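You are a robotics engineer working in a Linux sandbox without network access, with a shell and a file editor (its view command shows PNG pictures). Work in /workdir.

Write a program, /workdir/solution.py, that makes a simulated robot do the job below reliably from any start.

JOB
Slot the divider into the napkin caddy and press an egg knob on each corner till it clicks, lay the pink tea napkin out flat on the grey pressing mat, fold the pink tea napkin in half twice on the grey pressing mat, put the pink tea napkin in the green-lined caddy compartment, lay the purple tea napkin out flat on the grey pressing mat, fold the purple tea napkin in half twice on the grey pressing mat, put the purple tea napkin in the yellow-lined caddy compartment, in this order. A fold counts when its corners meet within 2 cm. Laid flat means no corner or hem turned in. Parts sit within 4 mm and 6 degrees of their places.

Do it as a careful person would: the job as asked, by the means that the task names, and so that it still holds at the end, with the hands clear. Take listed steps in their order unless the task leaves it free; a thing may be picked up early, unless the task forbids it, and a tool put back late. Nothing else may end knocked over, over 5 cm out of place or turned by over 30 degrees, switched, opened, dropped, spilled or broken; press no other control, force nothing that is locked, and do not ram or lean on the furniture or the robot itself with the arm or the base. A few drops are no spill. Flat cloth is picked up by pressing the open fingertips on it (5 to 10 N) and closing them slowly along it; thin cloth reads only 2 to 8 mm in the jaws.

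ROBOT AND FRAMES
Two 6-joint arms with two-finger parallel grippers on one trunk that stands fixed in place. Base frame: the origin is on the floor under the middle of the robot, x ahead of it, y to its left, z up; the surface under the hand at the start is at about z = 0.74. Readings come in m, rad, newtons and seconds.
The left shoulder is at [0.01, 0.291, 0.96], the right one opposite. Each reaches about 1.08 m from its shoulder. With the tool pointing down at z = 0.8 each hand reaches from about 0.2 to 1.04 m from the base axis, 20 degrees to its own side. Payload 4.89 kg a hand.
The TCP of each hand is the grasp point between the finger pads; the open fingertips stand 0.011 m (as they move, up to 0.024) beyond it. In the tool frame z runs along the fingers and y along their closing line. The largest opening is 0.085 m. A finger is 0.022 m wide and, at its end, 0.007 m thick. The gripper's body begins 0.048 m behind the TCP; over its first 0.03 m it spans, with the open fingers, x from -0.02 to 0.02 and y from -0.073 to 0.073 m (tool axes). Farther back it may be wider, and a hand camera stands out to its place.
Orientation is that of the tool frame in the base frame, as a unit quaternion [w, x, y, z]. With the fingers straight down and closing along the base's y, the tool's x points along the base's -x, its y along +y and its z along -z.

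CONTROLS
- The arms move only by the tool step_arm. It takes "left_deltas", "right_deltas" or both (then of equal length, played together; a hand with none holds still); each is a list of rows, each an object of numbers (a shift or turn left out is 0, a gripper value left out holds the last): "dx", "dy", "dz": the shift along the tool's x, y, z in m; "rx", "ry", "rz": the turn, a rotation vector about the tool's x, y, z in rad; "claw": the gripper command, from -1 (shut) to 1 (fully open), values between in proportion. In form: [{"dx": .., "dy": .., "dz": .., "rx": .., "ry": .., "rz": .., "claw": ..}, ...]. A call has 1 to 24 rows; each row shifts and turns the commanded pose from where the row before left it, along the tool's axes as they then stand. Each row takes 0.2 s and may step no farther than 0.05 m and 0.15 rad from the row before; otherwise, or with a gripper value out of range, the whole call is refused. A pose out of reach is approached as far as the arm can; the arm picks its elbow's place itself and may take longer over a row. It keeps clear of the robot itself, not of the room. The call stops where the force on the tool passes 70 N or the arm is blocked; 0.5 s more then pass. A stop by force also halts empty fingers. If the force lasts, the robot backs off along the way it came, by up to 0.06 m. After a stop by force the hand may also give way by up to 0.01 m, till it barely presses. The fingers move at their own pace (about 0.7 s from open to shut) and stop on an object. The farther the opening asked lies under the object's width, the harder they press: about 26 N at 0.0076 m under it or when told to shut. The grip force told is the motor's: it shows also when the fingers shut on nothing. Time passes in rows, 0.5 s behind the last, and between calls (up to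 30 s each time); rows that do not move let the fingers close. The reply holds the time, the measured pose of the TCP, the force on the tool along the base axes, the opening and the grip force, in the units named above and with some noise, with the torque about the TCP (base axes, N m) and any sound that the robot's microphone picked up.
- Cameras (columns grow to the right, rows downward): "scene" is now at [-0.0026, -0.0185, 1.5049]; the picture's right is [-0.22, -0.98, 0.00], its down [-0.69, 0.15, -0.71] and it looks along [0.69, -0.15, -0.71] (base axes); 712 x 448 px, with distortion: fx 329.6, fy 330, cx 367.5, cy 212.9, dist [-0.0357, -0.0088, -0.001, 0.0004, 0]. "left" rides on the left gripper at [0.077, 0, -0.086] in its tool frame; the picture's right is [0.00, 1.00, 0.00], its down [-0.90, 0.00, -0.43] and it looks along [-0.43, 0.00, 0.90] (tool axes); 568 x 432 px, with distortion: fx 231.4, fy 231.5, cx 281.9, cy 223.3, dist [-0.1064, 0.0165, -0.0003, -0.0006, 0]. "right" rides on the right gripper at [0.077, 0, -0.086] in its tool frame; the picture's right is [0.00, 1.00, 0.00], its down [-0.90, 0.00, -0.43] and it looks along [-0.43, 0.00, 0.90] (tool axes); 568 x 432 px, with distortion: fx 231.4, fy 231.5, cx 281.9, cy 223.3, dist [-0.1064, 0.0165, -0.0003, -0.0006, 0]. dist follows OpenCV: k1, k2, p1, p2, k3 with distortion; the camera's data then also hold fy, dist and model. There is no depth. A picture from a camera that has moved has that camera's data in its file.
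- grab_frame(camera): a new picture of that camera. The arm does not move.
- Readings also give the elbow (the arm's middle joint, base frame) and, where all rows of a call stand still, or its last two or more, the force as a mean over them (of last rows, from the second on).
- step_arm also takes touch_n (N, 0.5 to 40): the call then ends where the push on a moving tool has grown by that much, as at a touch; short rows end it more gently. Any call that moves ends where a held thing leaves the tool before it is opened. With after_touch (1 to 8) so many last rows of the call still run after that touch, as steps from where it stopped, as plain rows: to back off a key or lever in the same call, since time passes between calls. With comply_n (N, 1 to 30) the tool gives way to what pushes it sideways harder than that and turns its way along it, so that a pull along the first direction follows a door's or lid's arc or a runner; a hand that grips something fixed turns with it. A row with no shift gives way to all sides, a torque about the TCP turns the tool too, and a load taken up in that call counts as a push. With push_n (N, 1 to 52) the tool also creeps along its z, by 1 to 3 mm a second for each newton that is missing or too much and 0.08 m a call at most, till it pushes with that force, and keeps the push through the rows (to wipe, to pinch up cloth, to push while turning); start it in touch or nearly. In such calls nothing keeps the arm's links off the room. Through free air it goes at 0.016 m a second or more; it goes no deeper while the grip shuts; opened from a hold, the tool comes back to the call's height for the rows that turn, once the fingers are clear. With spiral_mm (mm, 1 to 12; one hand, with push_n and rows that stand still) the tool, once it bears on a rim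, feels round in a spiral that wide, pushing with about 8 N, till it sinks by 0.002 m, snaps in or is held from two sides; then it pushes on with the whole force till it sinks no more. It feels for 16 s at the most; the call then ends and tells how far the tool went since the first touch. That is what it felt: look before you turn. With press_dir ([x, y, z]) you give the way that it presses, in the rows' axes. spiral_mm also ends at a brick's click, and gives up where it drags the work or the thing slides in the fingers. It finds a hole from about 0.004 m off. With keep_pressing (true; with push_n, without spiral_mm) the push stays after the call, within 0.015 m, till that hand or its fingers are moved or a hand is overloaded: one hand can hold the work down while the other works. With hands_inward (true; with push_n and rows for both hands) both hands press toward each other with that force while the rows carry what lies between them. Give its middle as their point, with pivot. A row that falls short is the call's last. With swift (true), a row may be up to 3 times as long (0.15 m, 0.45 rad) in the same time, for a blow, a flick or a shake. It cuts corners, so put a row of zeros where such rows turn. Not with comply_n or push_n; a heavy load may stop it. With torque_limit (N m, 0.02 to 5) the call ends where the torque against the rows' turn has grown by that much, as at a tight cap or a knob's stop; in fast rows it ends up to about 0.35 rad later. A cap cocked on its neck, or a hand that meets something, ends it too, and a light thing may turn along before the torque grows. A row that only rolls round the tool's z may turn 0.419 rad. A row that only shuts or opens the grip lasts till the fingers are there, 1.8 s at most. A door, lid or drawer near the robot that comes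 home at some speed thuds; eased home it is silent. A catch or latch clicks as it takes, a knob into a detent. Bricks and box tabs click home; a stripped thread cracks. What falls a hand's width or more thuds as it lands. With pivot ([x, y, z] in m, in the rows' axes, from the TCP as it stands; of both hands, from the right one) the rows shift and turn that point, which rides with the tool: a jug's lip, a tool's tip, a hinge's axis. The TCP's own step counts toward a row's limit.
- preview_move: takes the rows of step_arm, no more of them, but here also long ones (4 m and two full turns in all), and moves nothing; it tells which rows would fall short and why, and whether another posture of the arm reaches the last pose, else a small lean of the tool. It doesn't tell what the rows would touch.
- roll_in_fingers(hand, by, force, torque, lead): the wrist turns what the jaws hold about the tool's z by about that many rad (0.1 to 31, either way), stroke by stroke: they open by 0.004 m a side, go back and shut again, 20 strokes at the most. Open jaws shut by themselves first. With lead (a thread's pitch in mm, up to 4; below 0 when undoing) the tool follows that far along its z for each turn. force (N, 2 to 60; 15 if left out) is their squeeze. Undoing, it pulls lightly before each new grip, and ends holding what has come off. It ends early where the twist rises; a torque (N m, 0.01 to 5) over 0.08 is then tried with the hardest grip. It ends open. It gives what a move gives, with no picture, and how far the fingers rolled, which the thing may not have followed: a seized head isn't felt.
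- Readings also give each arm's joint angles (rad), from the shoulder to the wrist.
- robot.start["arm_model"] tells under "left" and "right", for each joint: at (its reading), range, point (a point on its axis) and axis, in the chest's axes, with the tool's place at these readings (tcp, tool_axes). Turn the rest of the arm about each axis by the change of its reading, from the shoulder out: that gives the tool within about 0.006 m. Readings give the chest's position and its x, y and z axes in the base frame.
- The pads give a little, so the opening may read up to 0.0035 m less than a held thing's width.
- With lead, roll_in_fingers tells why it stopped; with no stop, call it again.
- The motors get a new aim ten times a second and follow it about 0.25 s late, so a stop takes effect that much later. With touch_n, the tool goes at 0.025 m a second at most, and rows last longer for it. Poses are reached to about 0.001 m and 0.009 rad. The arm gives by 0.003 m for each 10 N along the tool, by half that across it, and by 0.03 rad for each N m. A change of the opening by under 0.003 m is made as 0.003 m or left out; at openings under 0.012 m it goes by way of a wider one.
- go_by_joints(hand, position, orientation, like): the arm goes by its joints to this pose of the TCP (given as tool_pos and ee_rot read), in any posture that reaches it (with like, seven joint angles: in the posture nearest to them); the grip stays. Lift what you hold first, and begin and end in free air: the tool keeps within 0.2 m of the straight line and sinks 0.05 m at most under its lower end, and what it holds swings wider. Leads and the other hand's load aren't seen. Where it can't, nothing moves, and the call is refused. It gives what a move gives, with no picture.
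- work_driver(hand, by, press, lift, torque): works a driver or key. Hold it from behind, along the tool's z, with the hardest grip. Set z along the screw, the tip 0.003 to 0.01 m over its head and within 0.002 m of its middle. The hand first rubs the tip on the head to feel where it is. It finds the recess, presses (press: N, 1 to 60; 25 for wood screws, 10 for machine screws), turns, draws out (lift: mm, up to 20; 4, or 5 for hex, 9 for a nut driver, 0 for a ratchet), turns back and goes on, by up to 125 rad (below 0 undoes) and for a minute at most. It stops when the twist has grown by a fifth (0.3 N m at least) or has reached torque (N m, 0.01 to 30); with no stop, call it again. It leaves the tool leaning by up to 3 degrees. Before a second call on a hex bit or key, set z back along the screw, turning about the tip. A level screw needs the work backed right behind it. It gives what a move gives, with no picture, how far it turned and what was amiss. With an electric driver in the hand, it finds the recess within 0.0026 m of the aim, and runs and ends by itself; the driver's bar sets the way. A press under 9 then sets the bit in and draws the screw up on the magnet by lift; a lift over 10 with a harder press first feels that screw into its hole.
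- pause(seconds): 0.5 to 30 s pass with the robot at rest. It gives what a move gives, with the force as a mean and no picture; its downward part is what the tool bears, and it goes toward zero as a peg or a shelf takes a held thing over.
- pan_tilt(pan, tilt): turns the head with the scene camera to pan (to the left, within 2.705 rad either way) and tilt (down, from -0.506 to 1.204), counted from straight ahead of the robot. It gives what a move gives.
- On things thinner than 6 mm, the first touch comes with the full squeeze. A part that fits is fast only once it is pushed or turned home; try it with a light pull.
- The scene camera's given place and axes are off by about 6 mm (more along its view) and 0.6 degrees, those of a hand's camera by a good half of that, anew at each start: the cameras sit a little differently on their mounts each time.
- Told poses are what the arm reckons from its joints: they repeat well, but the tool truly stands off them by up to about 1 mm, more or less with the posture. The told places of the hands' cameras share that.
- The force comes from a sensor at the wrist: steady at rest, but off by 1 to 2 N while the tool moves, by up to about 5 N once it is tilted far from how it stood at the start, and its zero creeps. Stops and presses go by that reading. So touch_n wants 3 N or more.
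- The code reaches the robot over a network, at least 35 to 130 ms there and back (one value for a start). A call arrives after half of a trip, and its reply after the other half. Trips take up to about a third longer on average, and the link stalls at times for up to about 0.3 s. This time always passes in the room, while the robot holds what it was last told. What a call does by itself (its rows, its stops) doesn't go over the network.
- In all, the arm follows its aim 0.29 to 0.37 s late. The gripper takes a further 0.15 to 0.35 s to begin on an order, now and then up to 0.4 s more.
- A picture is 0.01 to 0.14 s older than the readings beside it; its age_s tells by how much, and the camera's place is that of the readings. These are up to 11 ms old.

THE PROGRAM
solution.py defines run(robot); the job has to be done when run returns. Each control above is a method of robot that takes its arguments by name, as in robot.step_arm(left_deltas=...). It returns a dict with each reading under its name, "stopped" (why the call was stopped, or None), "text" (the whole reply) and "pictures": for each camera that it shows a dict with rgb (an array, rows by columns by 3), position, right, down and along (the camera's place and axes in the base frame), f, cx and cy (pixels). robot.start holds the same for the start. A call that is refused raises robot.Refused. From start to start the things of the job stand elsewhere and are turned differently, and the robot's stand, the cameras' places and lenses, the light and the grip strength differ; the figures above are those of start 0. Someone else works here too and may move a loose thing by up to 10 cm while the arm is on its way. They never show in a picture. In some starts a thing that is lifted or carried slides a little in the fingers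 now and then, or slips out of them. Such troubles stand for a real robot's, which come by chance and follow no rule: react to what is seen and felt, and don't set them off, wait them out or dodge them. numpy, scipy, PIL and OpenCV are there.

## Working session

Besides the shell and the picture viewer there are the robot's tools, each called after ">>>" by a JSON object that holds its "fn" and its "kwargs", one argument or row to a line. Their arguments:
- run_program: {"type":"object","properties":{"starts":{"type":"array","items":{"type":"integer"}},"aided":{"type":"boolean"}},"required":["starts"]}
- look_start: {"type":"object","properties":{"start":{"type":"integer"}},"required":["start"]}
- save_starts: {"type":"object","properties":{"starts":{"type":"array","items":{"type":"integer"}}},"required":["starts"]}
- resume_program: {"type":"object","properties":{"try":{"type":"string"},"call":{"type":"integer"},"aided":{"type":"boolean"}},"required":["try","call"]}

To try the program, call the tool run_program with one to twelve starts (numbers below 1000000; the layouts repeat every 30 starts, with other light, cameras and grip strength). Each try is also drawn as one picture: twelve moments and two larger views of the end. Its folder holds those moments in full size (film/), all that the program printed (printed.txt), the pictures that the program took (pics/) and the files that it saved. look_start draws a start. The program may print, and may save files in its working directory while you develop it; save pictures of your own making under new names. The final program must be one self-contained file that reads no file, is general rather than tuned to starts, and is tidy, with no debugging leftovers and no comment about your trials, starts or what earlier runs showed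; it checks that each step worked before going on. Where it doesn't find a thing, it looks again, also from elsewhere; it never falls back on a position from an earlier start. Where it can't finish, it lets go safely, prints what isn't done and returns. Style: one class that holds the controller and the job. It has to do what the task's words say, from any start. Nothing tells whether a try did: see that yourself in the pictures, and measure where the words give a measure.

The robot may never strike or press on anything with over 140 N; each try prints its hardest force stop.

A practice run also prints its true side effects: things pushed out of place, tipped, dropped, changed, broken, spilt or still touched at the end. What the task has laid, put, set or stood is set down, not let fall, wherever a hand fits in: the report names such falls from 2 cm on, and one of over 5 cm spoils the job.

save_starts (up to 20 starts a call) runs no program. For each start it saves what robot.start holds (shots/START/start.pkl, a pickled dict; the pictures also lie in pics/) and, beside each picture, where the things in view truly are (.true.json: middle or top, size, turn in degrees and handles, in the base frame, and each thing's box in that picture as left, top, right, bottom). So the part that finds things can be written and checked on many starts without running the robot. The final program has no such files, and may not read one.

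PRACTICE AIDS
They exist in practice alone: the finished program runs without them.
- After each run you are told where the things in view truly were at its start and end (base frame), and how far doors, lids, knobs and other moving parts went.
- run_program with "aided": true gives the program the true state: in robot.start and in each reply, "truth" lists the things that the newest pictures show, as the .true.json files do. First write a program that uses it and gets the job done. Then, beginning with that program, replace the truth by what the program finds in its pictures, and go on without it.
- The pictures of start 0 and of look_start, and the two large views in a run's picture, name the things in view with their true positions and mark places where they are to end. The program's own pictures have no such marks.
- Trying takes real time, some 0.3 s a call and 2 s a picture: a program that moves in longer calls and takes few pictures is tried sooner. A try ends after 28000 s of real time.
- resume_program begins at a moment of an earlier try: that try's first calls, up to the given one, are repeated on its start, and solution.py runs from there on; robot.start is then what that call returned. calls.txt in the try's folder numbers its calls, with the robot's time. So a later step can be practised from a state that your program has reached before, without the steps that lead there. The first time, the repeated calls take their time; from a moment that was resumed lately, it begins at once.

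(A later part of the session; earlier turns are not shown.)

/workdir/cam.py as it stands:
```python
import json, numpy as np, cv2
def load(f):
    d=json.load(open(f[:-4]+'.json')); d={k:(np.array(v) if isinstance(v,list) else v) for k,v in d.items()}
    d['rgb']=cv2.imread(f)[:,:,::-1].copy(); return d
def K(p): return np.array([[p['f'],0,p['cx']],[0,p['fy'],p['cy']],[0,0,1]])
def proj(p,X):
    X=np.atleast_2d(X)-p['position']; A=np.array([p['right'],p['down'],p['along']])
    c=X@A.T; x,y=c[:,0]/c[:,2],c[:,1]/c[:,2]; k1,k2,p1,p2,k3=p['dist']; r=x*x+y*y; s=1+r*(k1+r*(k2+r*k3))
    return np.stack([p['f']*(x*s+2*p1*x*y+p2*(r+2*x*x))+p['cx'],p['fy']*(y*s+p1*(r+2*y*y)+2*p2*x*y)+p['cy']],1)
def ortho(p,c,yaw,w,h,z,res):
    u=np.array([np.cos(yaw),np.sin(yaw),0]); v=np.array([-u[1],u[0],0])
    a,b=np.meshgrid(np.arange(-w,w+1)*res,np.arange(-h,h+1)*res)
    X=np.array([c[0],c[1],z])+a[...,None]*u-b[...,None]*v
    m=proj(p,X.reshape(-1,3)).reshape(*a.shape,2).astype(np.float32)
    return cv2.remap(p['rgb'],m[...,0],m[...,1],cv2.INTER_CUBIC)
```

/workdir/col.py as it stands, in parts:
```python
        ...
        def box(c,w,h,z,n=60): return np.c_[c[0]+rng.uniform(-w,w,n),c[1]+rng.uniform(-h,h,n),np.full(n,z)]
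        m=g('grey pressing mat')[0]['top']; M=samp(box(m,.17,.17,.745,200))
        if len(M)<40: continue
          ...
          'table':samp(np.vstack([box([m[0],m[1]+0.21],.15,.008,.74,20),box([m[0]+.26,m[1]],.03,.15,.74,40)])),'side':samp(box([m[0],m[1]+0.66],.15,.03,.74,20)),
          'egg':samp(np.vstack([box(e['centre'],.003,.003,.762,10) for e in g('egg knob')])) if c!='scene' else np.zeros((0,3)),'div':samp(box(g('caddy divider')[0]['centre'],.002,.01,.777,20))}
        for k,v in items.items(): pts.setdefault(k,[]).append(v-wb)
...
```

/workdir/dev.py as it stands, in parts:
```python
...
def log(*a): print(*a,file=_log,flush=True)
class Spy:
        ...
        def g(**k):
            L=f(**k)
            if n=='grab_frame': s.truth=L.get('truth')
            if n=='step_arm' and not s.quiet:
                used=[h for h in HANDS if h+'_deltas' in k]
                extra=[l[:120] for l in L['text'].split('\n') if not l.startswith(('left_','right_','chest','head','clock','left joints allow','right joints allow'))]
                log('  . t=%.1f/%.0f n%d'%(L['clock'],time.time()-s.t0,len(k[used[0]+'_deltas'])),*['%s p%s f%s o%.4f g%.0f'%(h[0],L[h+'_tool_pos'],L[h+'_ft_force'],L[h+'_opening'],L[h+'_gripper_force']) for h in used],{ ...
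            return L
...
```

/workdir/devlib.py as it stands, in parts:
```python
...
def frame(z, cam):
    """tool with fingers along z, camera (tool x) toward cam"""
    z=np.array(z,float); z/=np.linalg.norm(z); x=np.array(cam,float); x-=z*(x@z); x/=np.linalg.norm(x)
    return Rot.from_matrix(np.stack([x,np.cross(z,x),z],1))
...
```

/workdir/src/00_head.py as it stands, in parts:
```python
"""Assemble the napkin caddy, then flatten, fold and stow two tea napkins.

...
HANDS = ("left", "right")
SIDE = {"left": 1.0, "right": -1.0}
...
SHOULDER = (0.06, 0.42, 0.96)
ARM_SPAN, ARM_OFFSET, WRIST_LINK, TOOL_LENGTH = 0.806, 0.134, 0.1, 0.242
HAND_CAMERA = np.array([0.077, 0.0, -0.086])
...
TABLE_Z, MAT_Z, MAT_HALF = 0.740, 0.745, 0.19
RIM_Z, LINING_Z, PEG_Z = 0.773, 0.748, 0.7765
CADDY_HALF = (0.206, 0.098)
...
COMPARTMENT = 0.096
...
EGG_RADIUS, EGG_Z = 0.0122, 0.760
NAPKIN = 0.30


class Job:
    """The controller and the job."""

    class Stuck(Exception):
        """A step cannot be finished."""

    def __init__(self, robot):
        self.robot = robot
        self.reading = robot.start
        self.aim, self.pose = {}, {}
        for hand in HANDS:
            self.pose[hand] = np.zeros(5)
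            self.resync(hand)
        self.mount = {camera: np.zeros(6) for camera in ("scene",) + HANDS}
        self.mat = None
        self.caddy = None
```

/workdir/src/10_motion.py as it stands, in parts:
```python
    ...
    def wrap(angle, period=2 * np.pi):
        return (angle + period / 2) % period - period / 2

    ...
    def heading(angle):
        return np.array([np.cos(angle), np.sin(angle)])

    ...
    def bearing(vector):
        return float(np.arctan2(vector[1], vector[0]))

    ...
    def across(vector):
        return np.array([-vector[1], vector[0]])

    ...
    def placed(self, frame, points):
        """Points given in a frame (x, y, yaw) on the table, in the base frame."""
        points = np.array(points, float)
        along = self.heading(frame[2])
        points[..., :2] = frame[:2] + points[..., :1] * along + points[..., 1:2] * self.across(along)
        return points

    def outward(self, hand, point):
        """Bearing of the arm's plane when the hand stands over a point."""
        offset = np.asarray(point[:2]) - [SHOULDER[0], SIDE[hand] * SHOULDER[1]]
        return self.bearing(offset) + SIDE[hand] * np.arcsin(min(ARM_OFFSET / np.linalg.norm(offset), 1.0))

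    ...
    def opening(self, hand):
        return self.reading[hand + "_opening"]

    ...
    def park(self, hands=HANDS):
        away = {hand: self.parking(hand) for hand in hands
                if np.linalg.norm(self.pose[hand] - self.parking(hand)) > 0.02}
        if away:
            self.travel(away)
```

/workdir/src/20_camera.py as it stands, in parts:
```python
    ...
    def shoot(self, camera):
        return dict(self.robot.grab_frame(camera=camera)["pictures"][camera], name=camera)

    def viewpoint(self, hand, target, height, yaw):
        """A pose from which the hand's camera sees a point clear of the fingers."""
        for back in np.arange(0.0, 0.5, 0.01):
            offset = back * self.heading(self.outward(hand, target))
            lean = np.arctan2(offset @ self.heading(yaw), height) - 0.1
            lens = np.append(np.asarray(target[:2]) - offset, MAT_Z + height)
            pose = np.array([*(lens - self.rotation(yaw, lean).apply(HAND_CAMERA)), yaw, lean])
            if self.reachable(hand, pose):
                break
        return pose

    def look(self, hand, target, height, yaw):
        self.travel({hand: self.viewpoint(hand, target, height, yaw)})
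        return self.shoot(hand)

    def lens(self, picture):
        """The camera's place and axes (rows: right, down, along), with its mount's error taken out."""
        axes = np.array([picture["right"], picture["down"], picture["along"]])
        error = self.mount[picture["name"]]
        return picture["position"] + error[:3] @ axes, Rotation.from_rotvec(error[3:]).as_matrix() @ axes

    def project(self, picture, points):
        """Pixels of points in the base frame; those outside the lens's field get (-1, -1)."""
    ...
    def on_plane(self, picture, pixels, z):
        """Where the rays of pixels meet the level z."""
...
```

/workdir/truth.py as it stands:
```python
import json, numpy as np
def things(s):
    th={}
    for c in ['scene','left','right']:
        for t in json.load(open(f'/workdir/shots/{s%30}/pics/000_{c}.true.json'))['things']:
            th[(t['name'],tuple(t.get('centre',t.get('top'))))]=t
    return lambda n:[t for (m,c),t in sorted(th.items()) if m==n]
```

View /workdir/tmp/a.png

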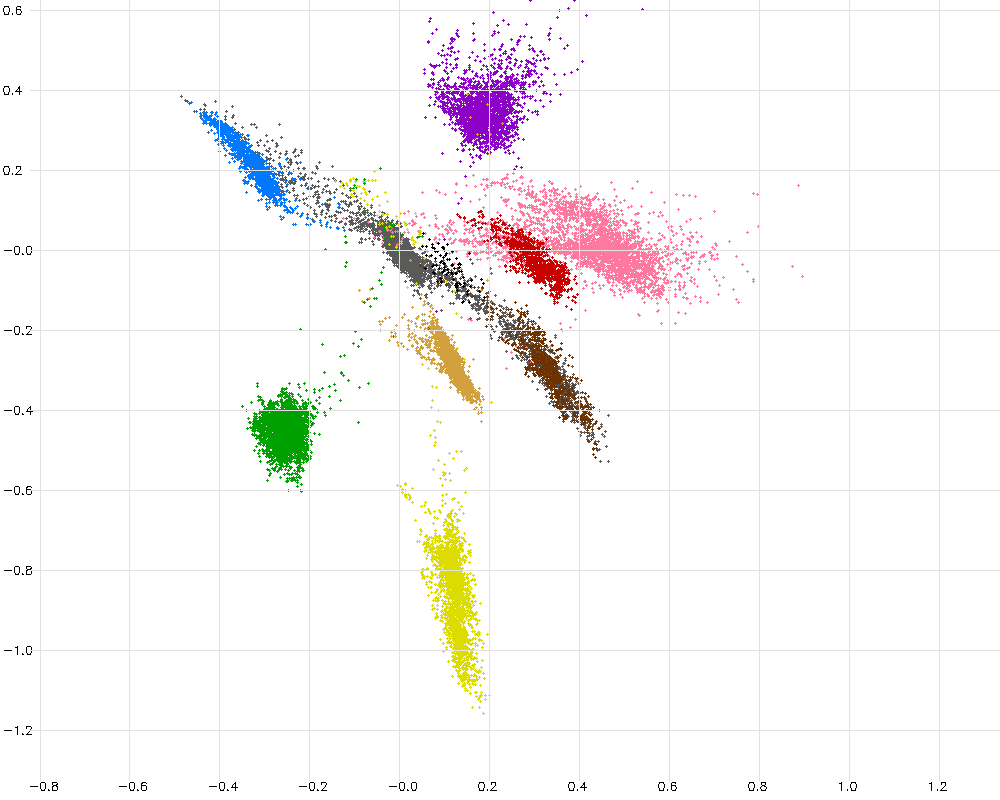

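```bash
cd /workdir
python3 - <<'EOF'
s=open('src/00_head.py').read()
s=s.replace("""        self.mat = None
        self.caddy = None
""","""        self.grey = {camera: np.array([0.05, 0.15]) for camera in self.mount}
        self.table = self.mat = self.caddy = None
""")
s=s.replace("ARM_SPAN, ARM_OFFSET, WRIST_LINK, TOOL_LENGTH = 0.806","ARM_SPAN, ARM_OFFSET, WRIST_LINK, TOOL_LENGTH = 0.809")
s=s.replace("""NAPKIN = 0.30
""","""NAPKIN = 0.30

# Colours as (tint, warmth) against the mat's grey: least and most of each.
COLOURS = {
    "wood": ((-0.32, -0.07), (0.22, 0.70)),
    "grey": ((-0.12, 0.12), (-0.25, 0.18)),
    "green": ((-1.30, -0.45), (-0.20, 0.50)),
    "yellow": ((-1.50, -0.42), (0.62, 2.00)),
    "brown": ((-0.10, 0.25), (0.36, 1.30)),
    "blue": ((-0.40, 0.08), (-1.30, -0.32)),
    "pink": ((0.21, 2.00), (0.02, 2.00)),
    "purple": ((0.25, 2.00), (-0.90, 0.12)),
}
""")
open('src/00_head.py','w').write(s)
s=open('src/20_camera.py').read()
s=s.replace("height) - 0.1\n","height) - 0.14\n")
s+='''    def sample(self, picture, points):
        """The picture's colours at points of the base frame, and which of them are in view."""
        pixels = self.project(picture, points).astype(np.float32)
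        u, v = pixels[..., 0], pixels[..., 1]
        rows, columns = picture["rgb"].shape[:2]
        seen = (u > 1) & (u < columns - 2) & (v > 1) & (v < rows - 2)
        if picture["name"] in HANDS:
            aside, below = np.abs(u - picture["cx"]), v - picture["cy"]
            gap = 1700 * picture["jaws"] / 2 - 8
            seen &= (below < np.maximum(8, 0.75 * (aside - gap - 45))) | ((aside < gap) & (below < 120))
        return cv2.remap(picture["rgb"].astype(np.float32), u, v, cv2.INTER_LINEAR), seen

    def chroma(self, picture, rgb):
        """Tint (green to magenta) and warmth (blue to orange), which shade leaves alone."""
        red, green, blue = np.moveaxis(np.log(rgb + 4.0), -1, 0)
        return np.stack([red + blue - 2 * green, red - blue], axis=-1) - self.grey[picture["name"]]

    def overhead(self, picture, centre, half, z, cell):
        """The picture redrawn as a map of the level z: rows run along y, columns along x."""
        steps = np.arange(-round(half / cell), round(half / cell) + 1) * cell
        x, y = np.meshgrid(centre[0] + steps, centre[1] + steps)
        rgb, seen = self.sample(picture, np.stack([x, y, np.full_like(x, z)], axis=-1))
        rgb = cv2.GaussianBlur(rgb, (0, 0), 0.8)
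        return dict(rgb=rgb, chroma=self.chroma(picture, rgb), seen=seen, cell=cell,
                    xy=np.stack([x, y], axis=-1))

    @staticmethod
    def coloured(view, colour):
        low, high = np.array(COLOURS[colour]).T
        within = np.all((view["chroma"] > low) & (view["chroma"] < high), axis=-1)
        return within & view["seen"] & (view["rgb"].max(axis=-1) > 45)

    @staticmethod
    def inside(view, polygon):
        mask = np.zeros(view["seen"].shape, np.uint8)
        cv2.fillPoly(mask, [np.round((polygon - view["xy"][0, 0]) / view["cell"]).astype(np.int32)], 1)
        return mask > 0

    @staticmethod
    def blobs(view, mask, least, smooth=0.0):
        """Connected patches of at least that area and thicker than smooth, largest first."""
        size = 2 * int(smooth / view["cell"] / 2) + 1
        kernel = cv2.getStructuringElement(cv2.MORPH_ELLIPSE, (size, size))
        mask = cv2.morphologyEx(mask.astype(np.uint8), cv2.MORPH_OPEN, kernel)
        count, labels, stats, _ = cv2.connectedComponentsWithStats(mask)
        areas = stats[:, cv2.CC_STAT_AREA] * view["cell"] ** 2
        return [labels == i for i in sorted(range(1, count), key=lambda i: -areas[i]) if areas[i] >= least]

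    @staticmethod
    def hull(points):
        return cv2.convexHull(np.asarray(points, np.float32))[:, 0].astype(float)

    @staticmethod
    def box(points):
        """Middle, half sides (the longer first) and bearing of the smallest box round points."""
        centre, size, angle = cv2.minAreaRect(np.asarray(points, np.float32))
        return np.array(centre), np.sort(size)[::-1] / 2, np.radians(angle + 90 * (size[0] < size[1]))

    # ------------------------------------------------- fitting to outlines

    @staticmethod
    def rectangle(centre, half, low, high, weights):
        """Edges of a rectangle: ends, outward normal, the level that shows from outside and from
        inside, and the mix of red, green and blue that rises outward across them."""
        edges = []
        for normal in np.array([[1.0, 0], [0, 1], [-1, 0], [0, -1]]):
            middle, run = centre + normal * half, normal[::-1] * (np.array(half) - 0.015)
            edges.append((middle - run, middle + run, normal, low, high, np.array(weights, float)))
        return edges

    def edge_marks(self, picture, frame, edges, reach):
        """Pixels at which the picture shows the edges of a thing that stands near frame."""
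        steps = np.linspace(-reach, reach, 41)
        eye = self.lens(picture)[0][:2] - frame[:2]
        eye = np.array([eye @ self.heading(frame[2]), eye @ self.across(self.heading(frame[2]))])
        marks = []
        for start, end, normal, outer, inner, weights in edges:
            z = outer if (eye - start) @ normal > 0 else inner
            local = np.linspace(start, end, 30)[:, None] + steps[:, None] * normal
            points = self.placed(frame, np.concatenate([local, np.full(local.shape[:2] + (1,), z)], axis=-1))
            rgb, seen = self.sample(picture, points)
            profile = cv2.GaussianBlur((rgb @ weights).astype(np.float32), (0, 0), 1.5, sigmaY=0.01)
            slope = np.gradient(profile, axis=1)
            rows, peak = np.arange(len(slope)), slope[:, 3:-3].argmax(axis=1) + 3
            left, top, right = (slope[rows, peak + i] for i in (-1, 0, 1))
            rise = profile[rows, np.minimum(peak + 6, 40)] - profile[rows, np.maximum(peak - 6, 0)]
            good = seen.all(axis=1) & (rise > 12) & (top > left) & (top > right)
            part = 0.5 * (left - right) / np.minimum(left - 2 * top + right, -1e-6)
            found = points[rows, peak] + part[:, None] * (points[rows, peak + 1] - points[rows, peak])
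            if good.sum() >= 4:
                marks.append((picture, self.project(picture, found[good]), z, normal, start @ normal))
        return marks

    def fit(self, pictures, frame, edges, reaches, calibrate=()):
        """Refine a thing's frame, and the mounts of the cameras named, on its edges in pictures.
        Returns the frame and how many marks lie on the edges."""
        def misses(values):
            for index, camera in enumerate(calibrate):
                self.mount[camera] = values[3 + 6 * index:9 + 6 * index]
            gaps = [(self.on_plane(picture, pixels, z) - values[:2])
                    @ self.placed(np.array([0, 0, values[2]]), normal) - offset
                    for picture, pixels, z, normal, offset in marks]
            return np.concatenate(gaps + [values[3:] * 0.15, (values[:3] - frame) * 0.01]) * 1000

        values = np.concatenate([frame] + [self.mount[camera] for camera in calibrate])
        for reach in reaches:
            marks = [mark for picture in pictures for mark in self.edge_marks(picture, values[:3], edges, reach)]
            if not marks:
                return frame, 0
            values = least_squares(misses, values, loss="soft_l1", f_scale=reach * 50, x_scale=0.01).x
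        return values[:3], int(np.sum(np.abs(misses(values)[:-len(values)]) < 2.0))

'''
s=s.replace("""["pictures"][camera], name=camera)""","""["pictures"][camera], name=camera,
                    jaws=self.opening(camera) if camera in HANDS else None)""")
open('src/20_camera.py','w').write(s)
EOF
cat > src/30_survey.py <<'EOF'
    # -------------------------------------------------------------- survey

    def mat_edges(self):
        return self.rectangle(np.zeros(2), (MAT_HALF, MAT_HALF), TABLE_Z, MAT_Z, (1, 0, -1))

    def caddy_edges(self):
        edges = self.rectangle(np.zeros(2), CADDY_HALF, TABLE_Z, RIM_Z, (1, 0, -1))
        for sign in (1, -1):
            lining = self.rectangle(np.array([sign * COMPARTMENT, 0]), (0.09, 0.09), RIM_Z, LINING_Z, (0, -1, 1))
            for start, end, normal, outer, inner, weights in lining:
                on_floor = normal[0] == -sign
                edges.append((start, end, normal, inner if on_floor else outer, inner, weights))
        return edges

    def table_view(self, picture, z=MAT_Z, cell=0.003):
        return self.overhead(picture, (0.75, -0.1), 0.95, z, cell)

    def spot_table_and_mat(self, picture):
        view = self.table_view(picture, cell=0.004)
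        wood = self.blobs(view, self.coloured(view, "wood") & (view["xy"][..., 0] < 1.3), 0.01, 0.02)
        if not wood:
            return False
        light = np.median(view["rgb"][wood[0]][:, 1])
        wood = [part for part in wood if np.median(view["rgb"][part][:, 1]) > 0.7 * light]
        self.table = self.hull(view["xy"][np.any(wood, axis=0)])
        grey = self.coloured(view, "grey") & self.inside(view, self.table)
        grey = cv2.morphologyEx(grey.astype(np.uint8), cv2.MORPH_CLOSE, np.ones((3, 3), np.uint8))
        for patch in self.blobs(view, grey, 0.05, 0.035):
            centre, half, yaw = self.box(view["xy"][patch])
            if np.abs(half - MAT_HALF).max() < 0.035:
                self.mat = np.array([*centre, self.wrap(yaw, np.pi / 2)])
                return True
        return False

    def balance(self, picture):
        """Take the camera's colour cast from the mat."""
        view = self.overhead(picture, self.mat, MAT_HALF - 0.02, MAT_Z, 0.005)
        if view["seen"].mean() > 0.3:
            self.grey[picture["name"]] += np.median(view["chroma"][view["seen"]], axis=0)

    def calibrate(self, pictures):
        """Place the mat and correct the cameras' mounts by its edges."""
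        self.mat, _ = self.fit(pictures, self.mat, self.mat_edges(), (0.03,))
        self.mat, marks = self.fit(pictures, self.mat, self.mat_edges(), (0.018, 0.008), tuple(self.mount))
        for picture in {picture["name"]: picture for picture in pictures}.values():
            self.balance(picture)
        return marks > 40 * len(pictures)

    def survey(self):
        self.park()
        pan, tilt = self.reading["head pan, tilt"]
        for turn in (0.0, 0.3, -0.3):
            if turn:
                self.reading = self.robot.pan_tilt(pan=pan + turn, tilt=tilt)
            pictures = [self.shoot("scene")]
            if not self.spot_table_and_mat(pictures[0]):
                continue
            for hand in HANDS:
                for swing, height in ((1.0, 0.39), (0.0, 0.32), (-1.0, 0.39)):
                    yaw = self.outward(hand, self.mat) - SIDE[hand] * swing
                    pictures.append(self.look(hand, self.mat, height, yaw))
                self.park([hand])
            if self.calibrate(pictures):
                return
        raise self.Stuck("the pressing mat was not found")

    def spot_caddy(self, picture):
        """The caddy's rough frame, with x toward the green lining."""
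        view = self.table_view(picture, LINING_Z + 0.01, 0.004)
        on_table = self.inside(view, self.table)
        linings = [self.blobs(view, self.coloured(view, colour) & on_table, 0.006, 0.015)
                   for colour in ("green", "yellow")]
        if not all(linings):
            return None
        green, yellow = (view["xy"][found[0]].mean(axis=0) for found in linings)
        return np.array([*(green + yellow) / 2, self.bearing(green - yellow)])

EOF
cat > off.py <<'EOF'
import glob, pickle, importlib.util, numpy as np, cv2, time
import cam
from truth import things
np.set_printoptions(precision=4, suppress=True, linewidth=170)
src=''.join(open(f).read() for f in sorted(glob.glob('/workdir/src/*.py')))
exec(compile(src,'job','exec'))
class R0:
    def __init__(s,n): s.start=pickle.load(open(f'/workdir/shots/{n%30}/start.pkl','rb'))
def pic(f,jaws=0.085): return dict(cam.load(f),name=f.split('_')[-1][:-4],jaws=jaws)
def pics(d): return [pic(f) for f in sorted(glob.glob(d+'/pics/*.png'),key=lambda f:int(f.split('/')[-1].split('_')[0]))]
def show(view,path=None):
    im=np.clip(view['rgb'],0,255).astype(np.uint8)[:,:,::-1].copy(); im[~view['seen']]//=3; return im
EOF
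cat > t1.py <<'EOF'
from off import *
for s in (0,4,5,13,17,28):
    P=pics(f'runs/011_start{s}')[3:]; g=things(s); j=Job(R0(s)); t=time.time()
    ok=j.spot_table_and_mat(P[5]); m=np.array(g('grey pressing mat')[0]['top'])
    print(s,ok,j.mat-[*m[:2],0], 'table',j.table.min(0)-m[:2],j.table.max(0)-m[:2])
    ok=j.calibrate(P[2:9]); print('  ',ok,j.mat-[*m[:2],0],time.time()-t,{k:v*1000 for k,v in j.mount.items()}.items().__repr__().replace('array','')[:0])
    for k in j.mount: print('     ',k,(j.mount[k]*1000).round(1),j.grey[k])
    c=g('napkin caddy')[0]; r=j.spot_caddy(P[5]); tr=np.array([*c['centre'][:2],np.radians(c['yaw']-90)])
    print('   rough',r-tr)
    for Q in ([P[10]],[P[11]]):
        f,n=j.fit(Q,r,j.caddy_edges(),(0.025,0.01,0.005)); print('   caddy',(f-tr)[:2]*1000,np.degrees(j.wrap(f[2]-tr[2])).round(2),n)
    e=[]
    for p in P[2:9]+[P[9]]:
        v=j.overhead(p,j.mat,0.2,EGG_Z,0.001)
        B=[v['xy'][b].mean(0) for b in j.blobs(v,j.coloured(v,'blue'),2e-4,0.005)]
        T=np.array([t['centre'][:2] for t in g('egg knob')])
        d=np.array([b-T[np.argmin(np.linalg.norm(T-b,axis=1))] for b in B]); e.append((p['name'][0],len(B),(d.mean(0)*1000).round(1).tolist()))
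    print('   eggs',e)
EOF
python3 t1.py
```

```text
0 True [0.007 0.004 0.   ] table [-0.225 -0.596] [0.451 0.552]
   True [0.0015 0.0005 0.0007] 0.9298264980316162 
      scene [ 6.3 -2.1 -3.   6.5  3.6 -2.9] [0.0453 0.0863]
      left [ 2.4 -0.7 -2.7  7.1  2.8  1.3] [0.0627 0.091 ]
      right [ 0.4 -1.4 -1.3 -2.3  0.7 -0. ] [0.0829 0.0613]
   rough [-0.0021 -0.0026 -0.0156]
   caddy [1.7427 1.3763] -0.27 338
   caddy [2.3622 1.0397] -0.2 276
   eggs [('l', 4, [1.2, 1.6]), ('l', 4, [1.2, 1.5]), ('l', 4, [1.1, 1.3]), ('s', 4, [-1.0, 2.0]), ('r', 4, [0.8, 2.1]), ('r', 4, [0.1, 1.3]), ('r', 4, [0.6, 1.0]), ('r', 3, [-0.3, 1.4])]
4 True [-0.013  0.008  0.   ] table [-0.243 -0.576] [0.421 0.552]
   True [ 0.0007 -0.0003 -0.0012] 1.0676114559173584 
      scene [  5.    3.5  -4.2 -13.1  -1.9  -2.3] [0.0437 0.2649]
      left [  3.6   1.9 -11.   -5.3   1.6   1.4] [0.07  0.256]
      right [-1.1  2.8  0.2  2.4 -7.  -5. ] [0.0616 0.2038]
   rough [-0.0048 -0.0002  6.2877]
   caddy [0.3571 0.5108] -0.05 285
   caddy [ 0.9755 -0.402 ] -0.12 244
   eggs [('l', 4, [0.3, 0.9]), ('l', 5, [23.5, 26.0]), ('l', 5, [27.0, 19.9]), ('s', 4, [-1.9, -0.2]), ('r', 4, [-0.2, 0.6]), ('r', 5, [29.0, 15.5]), ('r', 4, [0.2, -0.4]), ('r', 2, [1.1, -0.1])]
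5 True [-0.009  0.008  0.   ] table [-0.217 -0.586] [0.459 0.562]
   True [ 0.0005 -0.0005  0.0011] 1.0104031562805176 
      scene [ 0.6  4.4 -0.3  3.9 -7.   1.8] [0.1074 0.09  ]
      left [ 4.2  1.5 -1.2 -0.2  3.3 -0.4] [0.1191 0.1137]
      right [-0.3 -1.1  1.2  3.4  4.1  1. ] [0.1144 0.1325]
   rough [-0.0045  0.0004  6.2907]
   caddy [ 0.0135 -0.8125] 0.28 258
   caddy [ 0.7134 -0.5581] 0.23 208
   eggs [('l', 4, [-0.1, 1.0]), ('l', 4, [0.0, 0.5]), ('l', 4, [0.2, 0.9]), ('s', 4, [-0.3, 0.5]), ('r', 8, [-40.7, 15.1]), ('r', 4, [0.3, 0.9]), ('r', 4, [0.3, 0.4]), ('r', 3, [1.2, 0.9])]
13 True [0.003 0.004 0.   ] table [-0.227 -0.59 ] [0.457 0.558]
   True [-0.0002 -0.0002 -0.0033] 0.7737288475036621 
      scene [ -5.9   8.   -4.2  -1.9  -9.9 -10.8] [0.0623 0.1572]
      left [-0.2  1.1  7.6 -4.4 -3.1 -0.9] [0.0599 0.0943]
      right [ 2.   1.7 -2.1  2.5 -1.3 -1.8] [0.0947 0.189 ]
   rough [-0.0054 -0.0039 -0.002 ]
   caddy [-1.3358 -0.6377] -0.02 287
   caddy [-0.505  -0.2424] -0.04 222
   eggs [('l', 4, [-1.4, 1.1]), ('l', 4, [-0.9, 0.9]), ('l', 4, [-0.8, 0.9]), ('s', 4, [-2.1, 0.3]), ('r', 4, [-1.2, 1.0]), ('r', 4, [-0.8, 1.0]), ('r', 4, [-1.2, 0.6]), ('r', 2, [-1.3, 0.4])]
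17 True [-0.019  0.004  0.   ] table [-0.251 -0.592] [0.429 0.548]
   True [-0.0011  0.0005 -0.0021] 0.8226680755615234 
      scene [ 2.  -2.3 -2.7 -8.9  0.2  5.5] [0.0474 0.1557]
      left [ 1.4  1.6 -1.   0.1  0.6 -1.7] [0.0789 0.2694]
      right [ 2.7  3.9  1.8 -3.5 -0.4  0.3] [0.0435 0.1331]
   rough [-0.0062  0.0005  6.2862]
   caddy [-1.5681  0.0835] 0.12 247
   caddy [-1.0051  0.6633] 0.07 188
   eggs [('l', 4, [-2.2, 2.8]), ('l', 4, [-1.2, 1.5]), ('l', 4, [-1.3, 2.1]), ('s', 4, [-2.0, 2.3]), ('r', 4, [-2.2, 2.3]), ('r', 4, [-1.7, 1.9]), ('r', 4, [-0.9, 1.6]), ('r', 2, [-1.2, 1.2])]
28 True [-0.001 -0.006  0.   ] table [-0.231 -0.6  ] [0.437 0.532]
   True [-0.0004  0.0008 -0.0019] 0.8693373203277588 
      scene [ -2.4   5.9 -12.4  -1.2   5.9  -4.4] [0.081  0.1896]
      left [ 0.9  3.8 -4.3 -2.5  5.5 -0.8] [0.0755 0.0912]
      right [ 0.9  0.6 -7.1 -1.4  3.4  3.8] [0.0792 0.1501]
   rough [-0.0037 -0.0029 -0.0046]
   caddy [0.1536 0.684 ] -0.47 301
   caddy [0.0296 0.8312] -0.43 213
   eggs [('l', 4, [-1.5, 2.6]), ('l', 4, [-1.2, 2.5]), ('l', 4, [-1.2, 2.6]), ('s', 4, [-2.7, 2.4]), ('r', 4, [-1.3, 2.5]), ('r', 4, [-1.3, 2.6]), ('r', 4, [-1.1, 2.4]), ('r', 4, [-1.0, 2.4])]
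```

```bash
cd /workdir; cat > t2.py <<'EOF'
from off import *
rows=[]
for s in (5,17,28):
    P=pics(f'runs/011_start{s}')[3:]; g=things(s); j=Job(R0(s))
    j.spot_table_and_mat(P[5]); j.calibrate(P[2:9]); row=[]
    for e in g('egg knob')[:3]:
        v=j.overhead(P[7],e['centre'],0.03,EGG_Z,0.0004); im=show(v)
        cv2.circle(im,(75,75),30,(0,0,255),1)
        c,_=cv2.findContours(j.coloured(v,'blue').astype(np.uint8),0,1); cv2.drawContours(im,c,-1,(0,255,0),1)
        d=v['rgb'][...,2]-v['rgb'][...,0]
        row+= [im,cv2.cvtColor(np.clip(d*2+80,0,255).astype(np.uint8),cv2.COLOR_GRAY2BGR)]
    v=j.overhead(P[6],j.mat,0.225,EGG_Z,0.003); im=show(v); c,_=cv2.findContours(j.coloured(v,'blue').astype(np.uint8),0,1); cv2.drawContours(im,c,-1,(0,255,0),1); row.append(im)
    rows.append(np.hstack(row))
cv2.imwrite('tmp/a.png',cv2.resize(np.vstack(rows),None,fx=1.3,fy=1.3))
EOF
python3 t2.py
```

```text
(no output)
```

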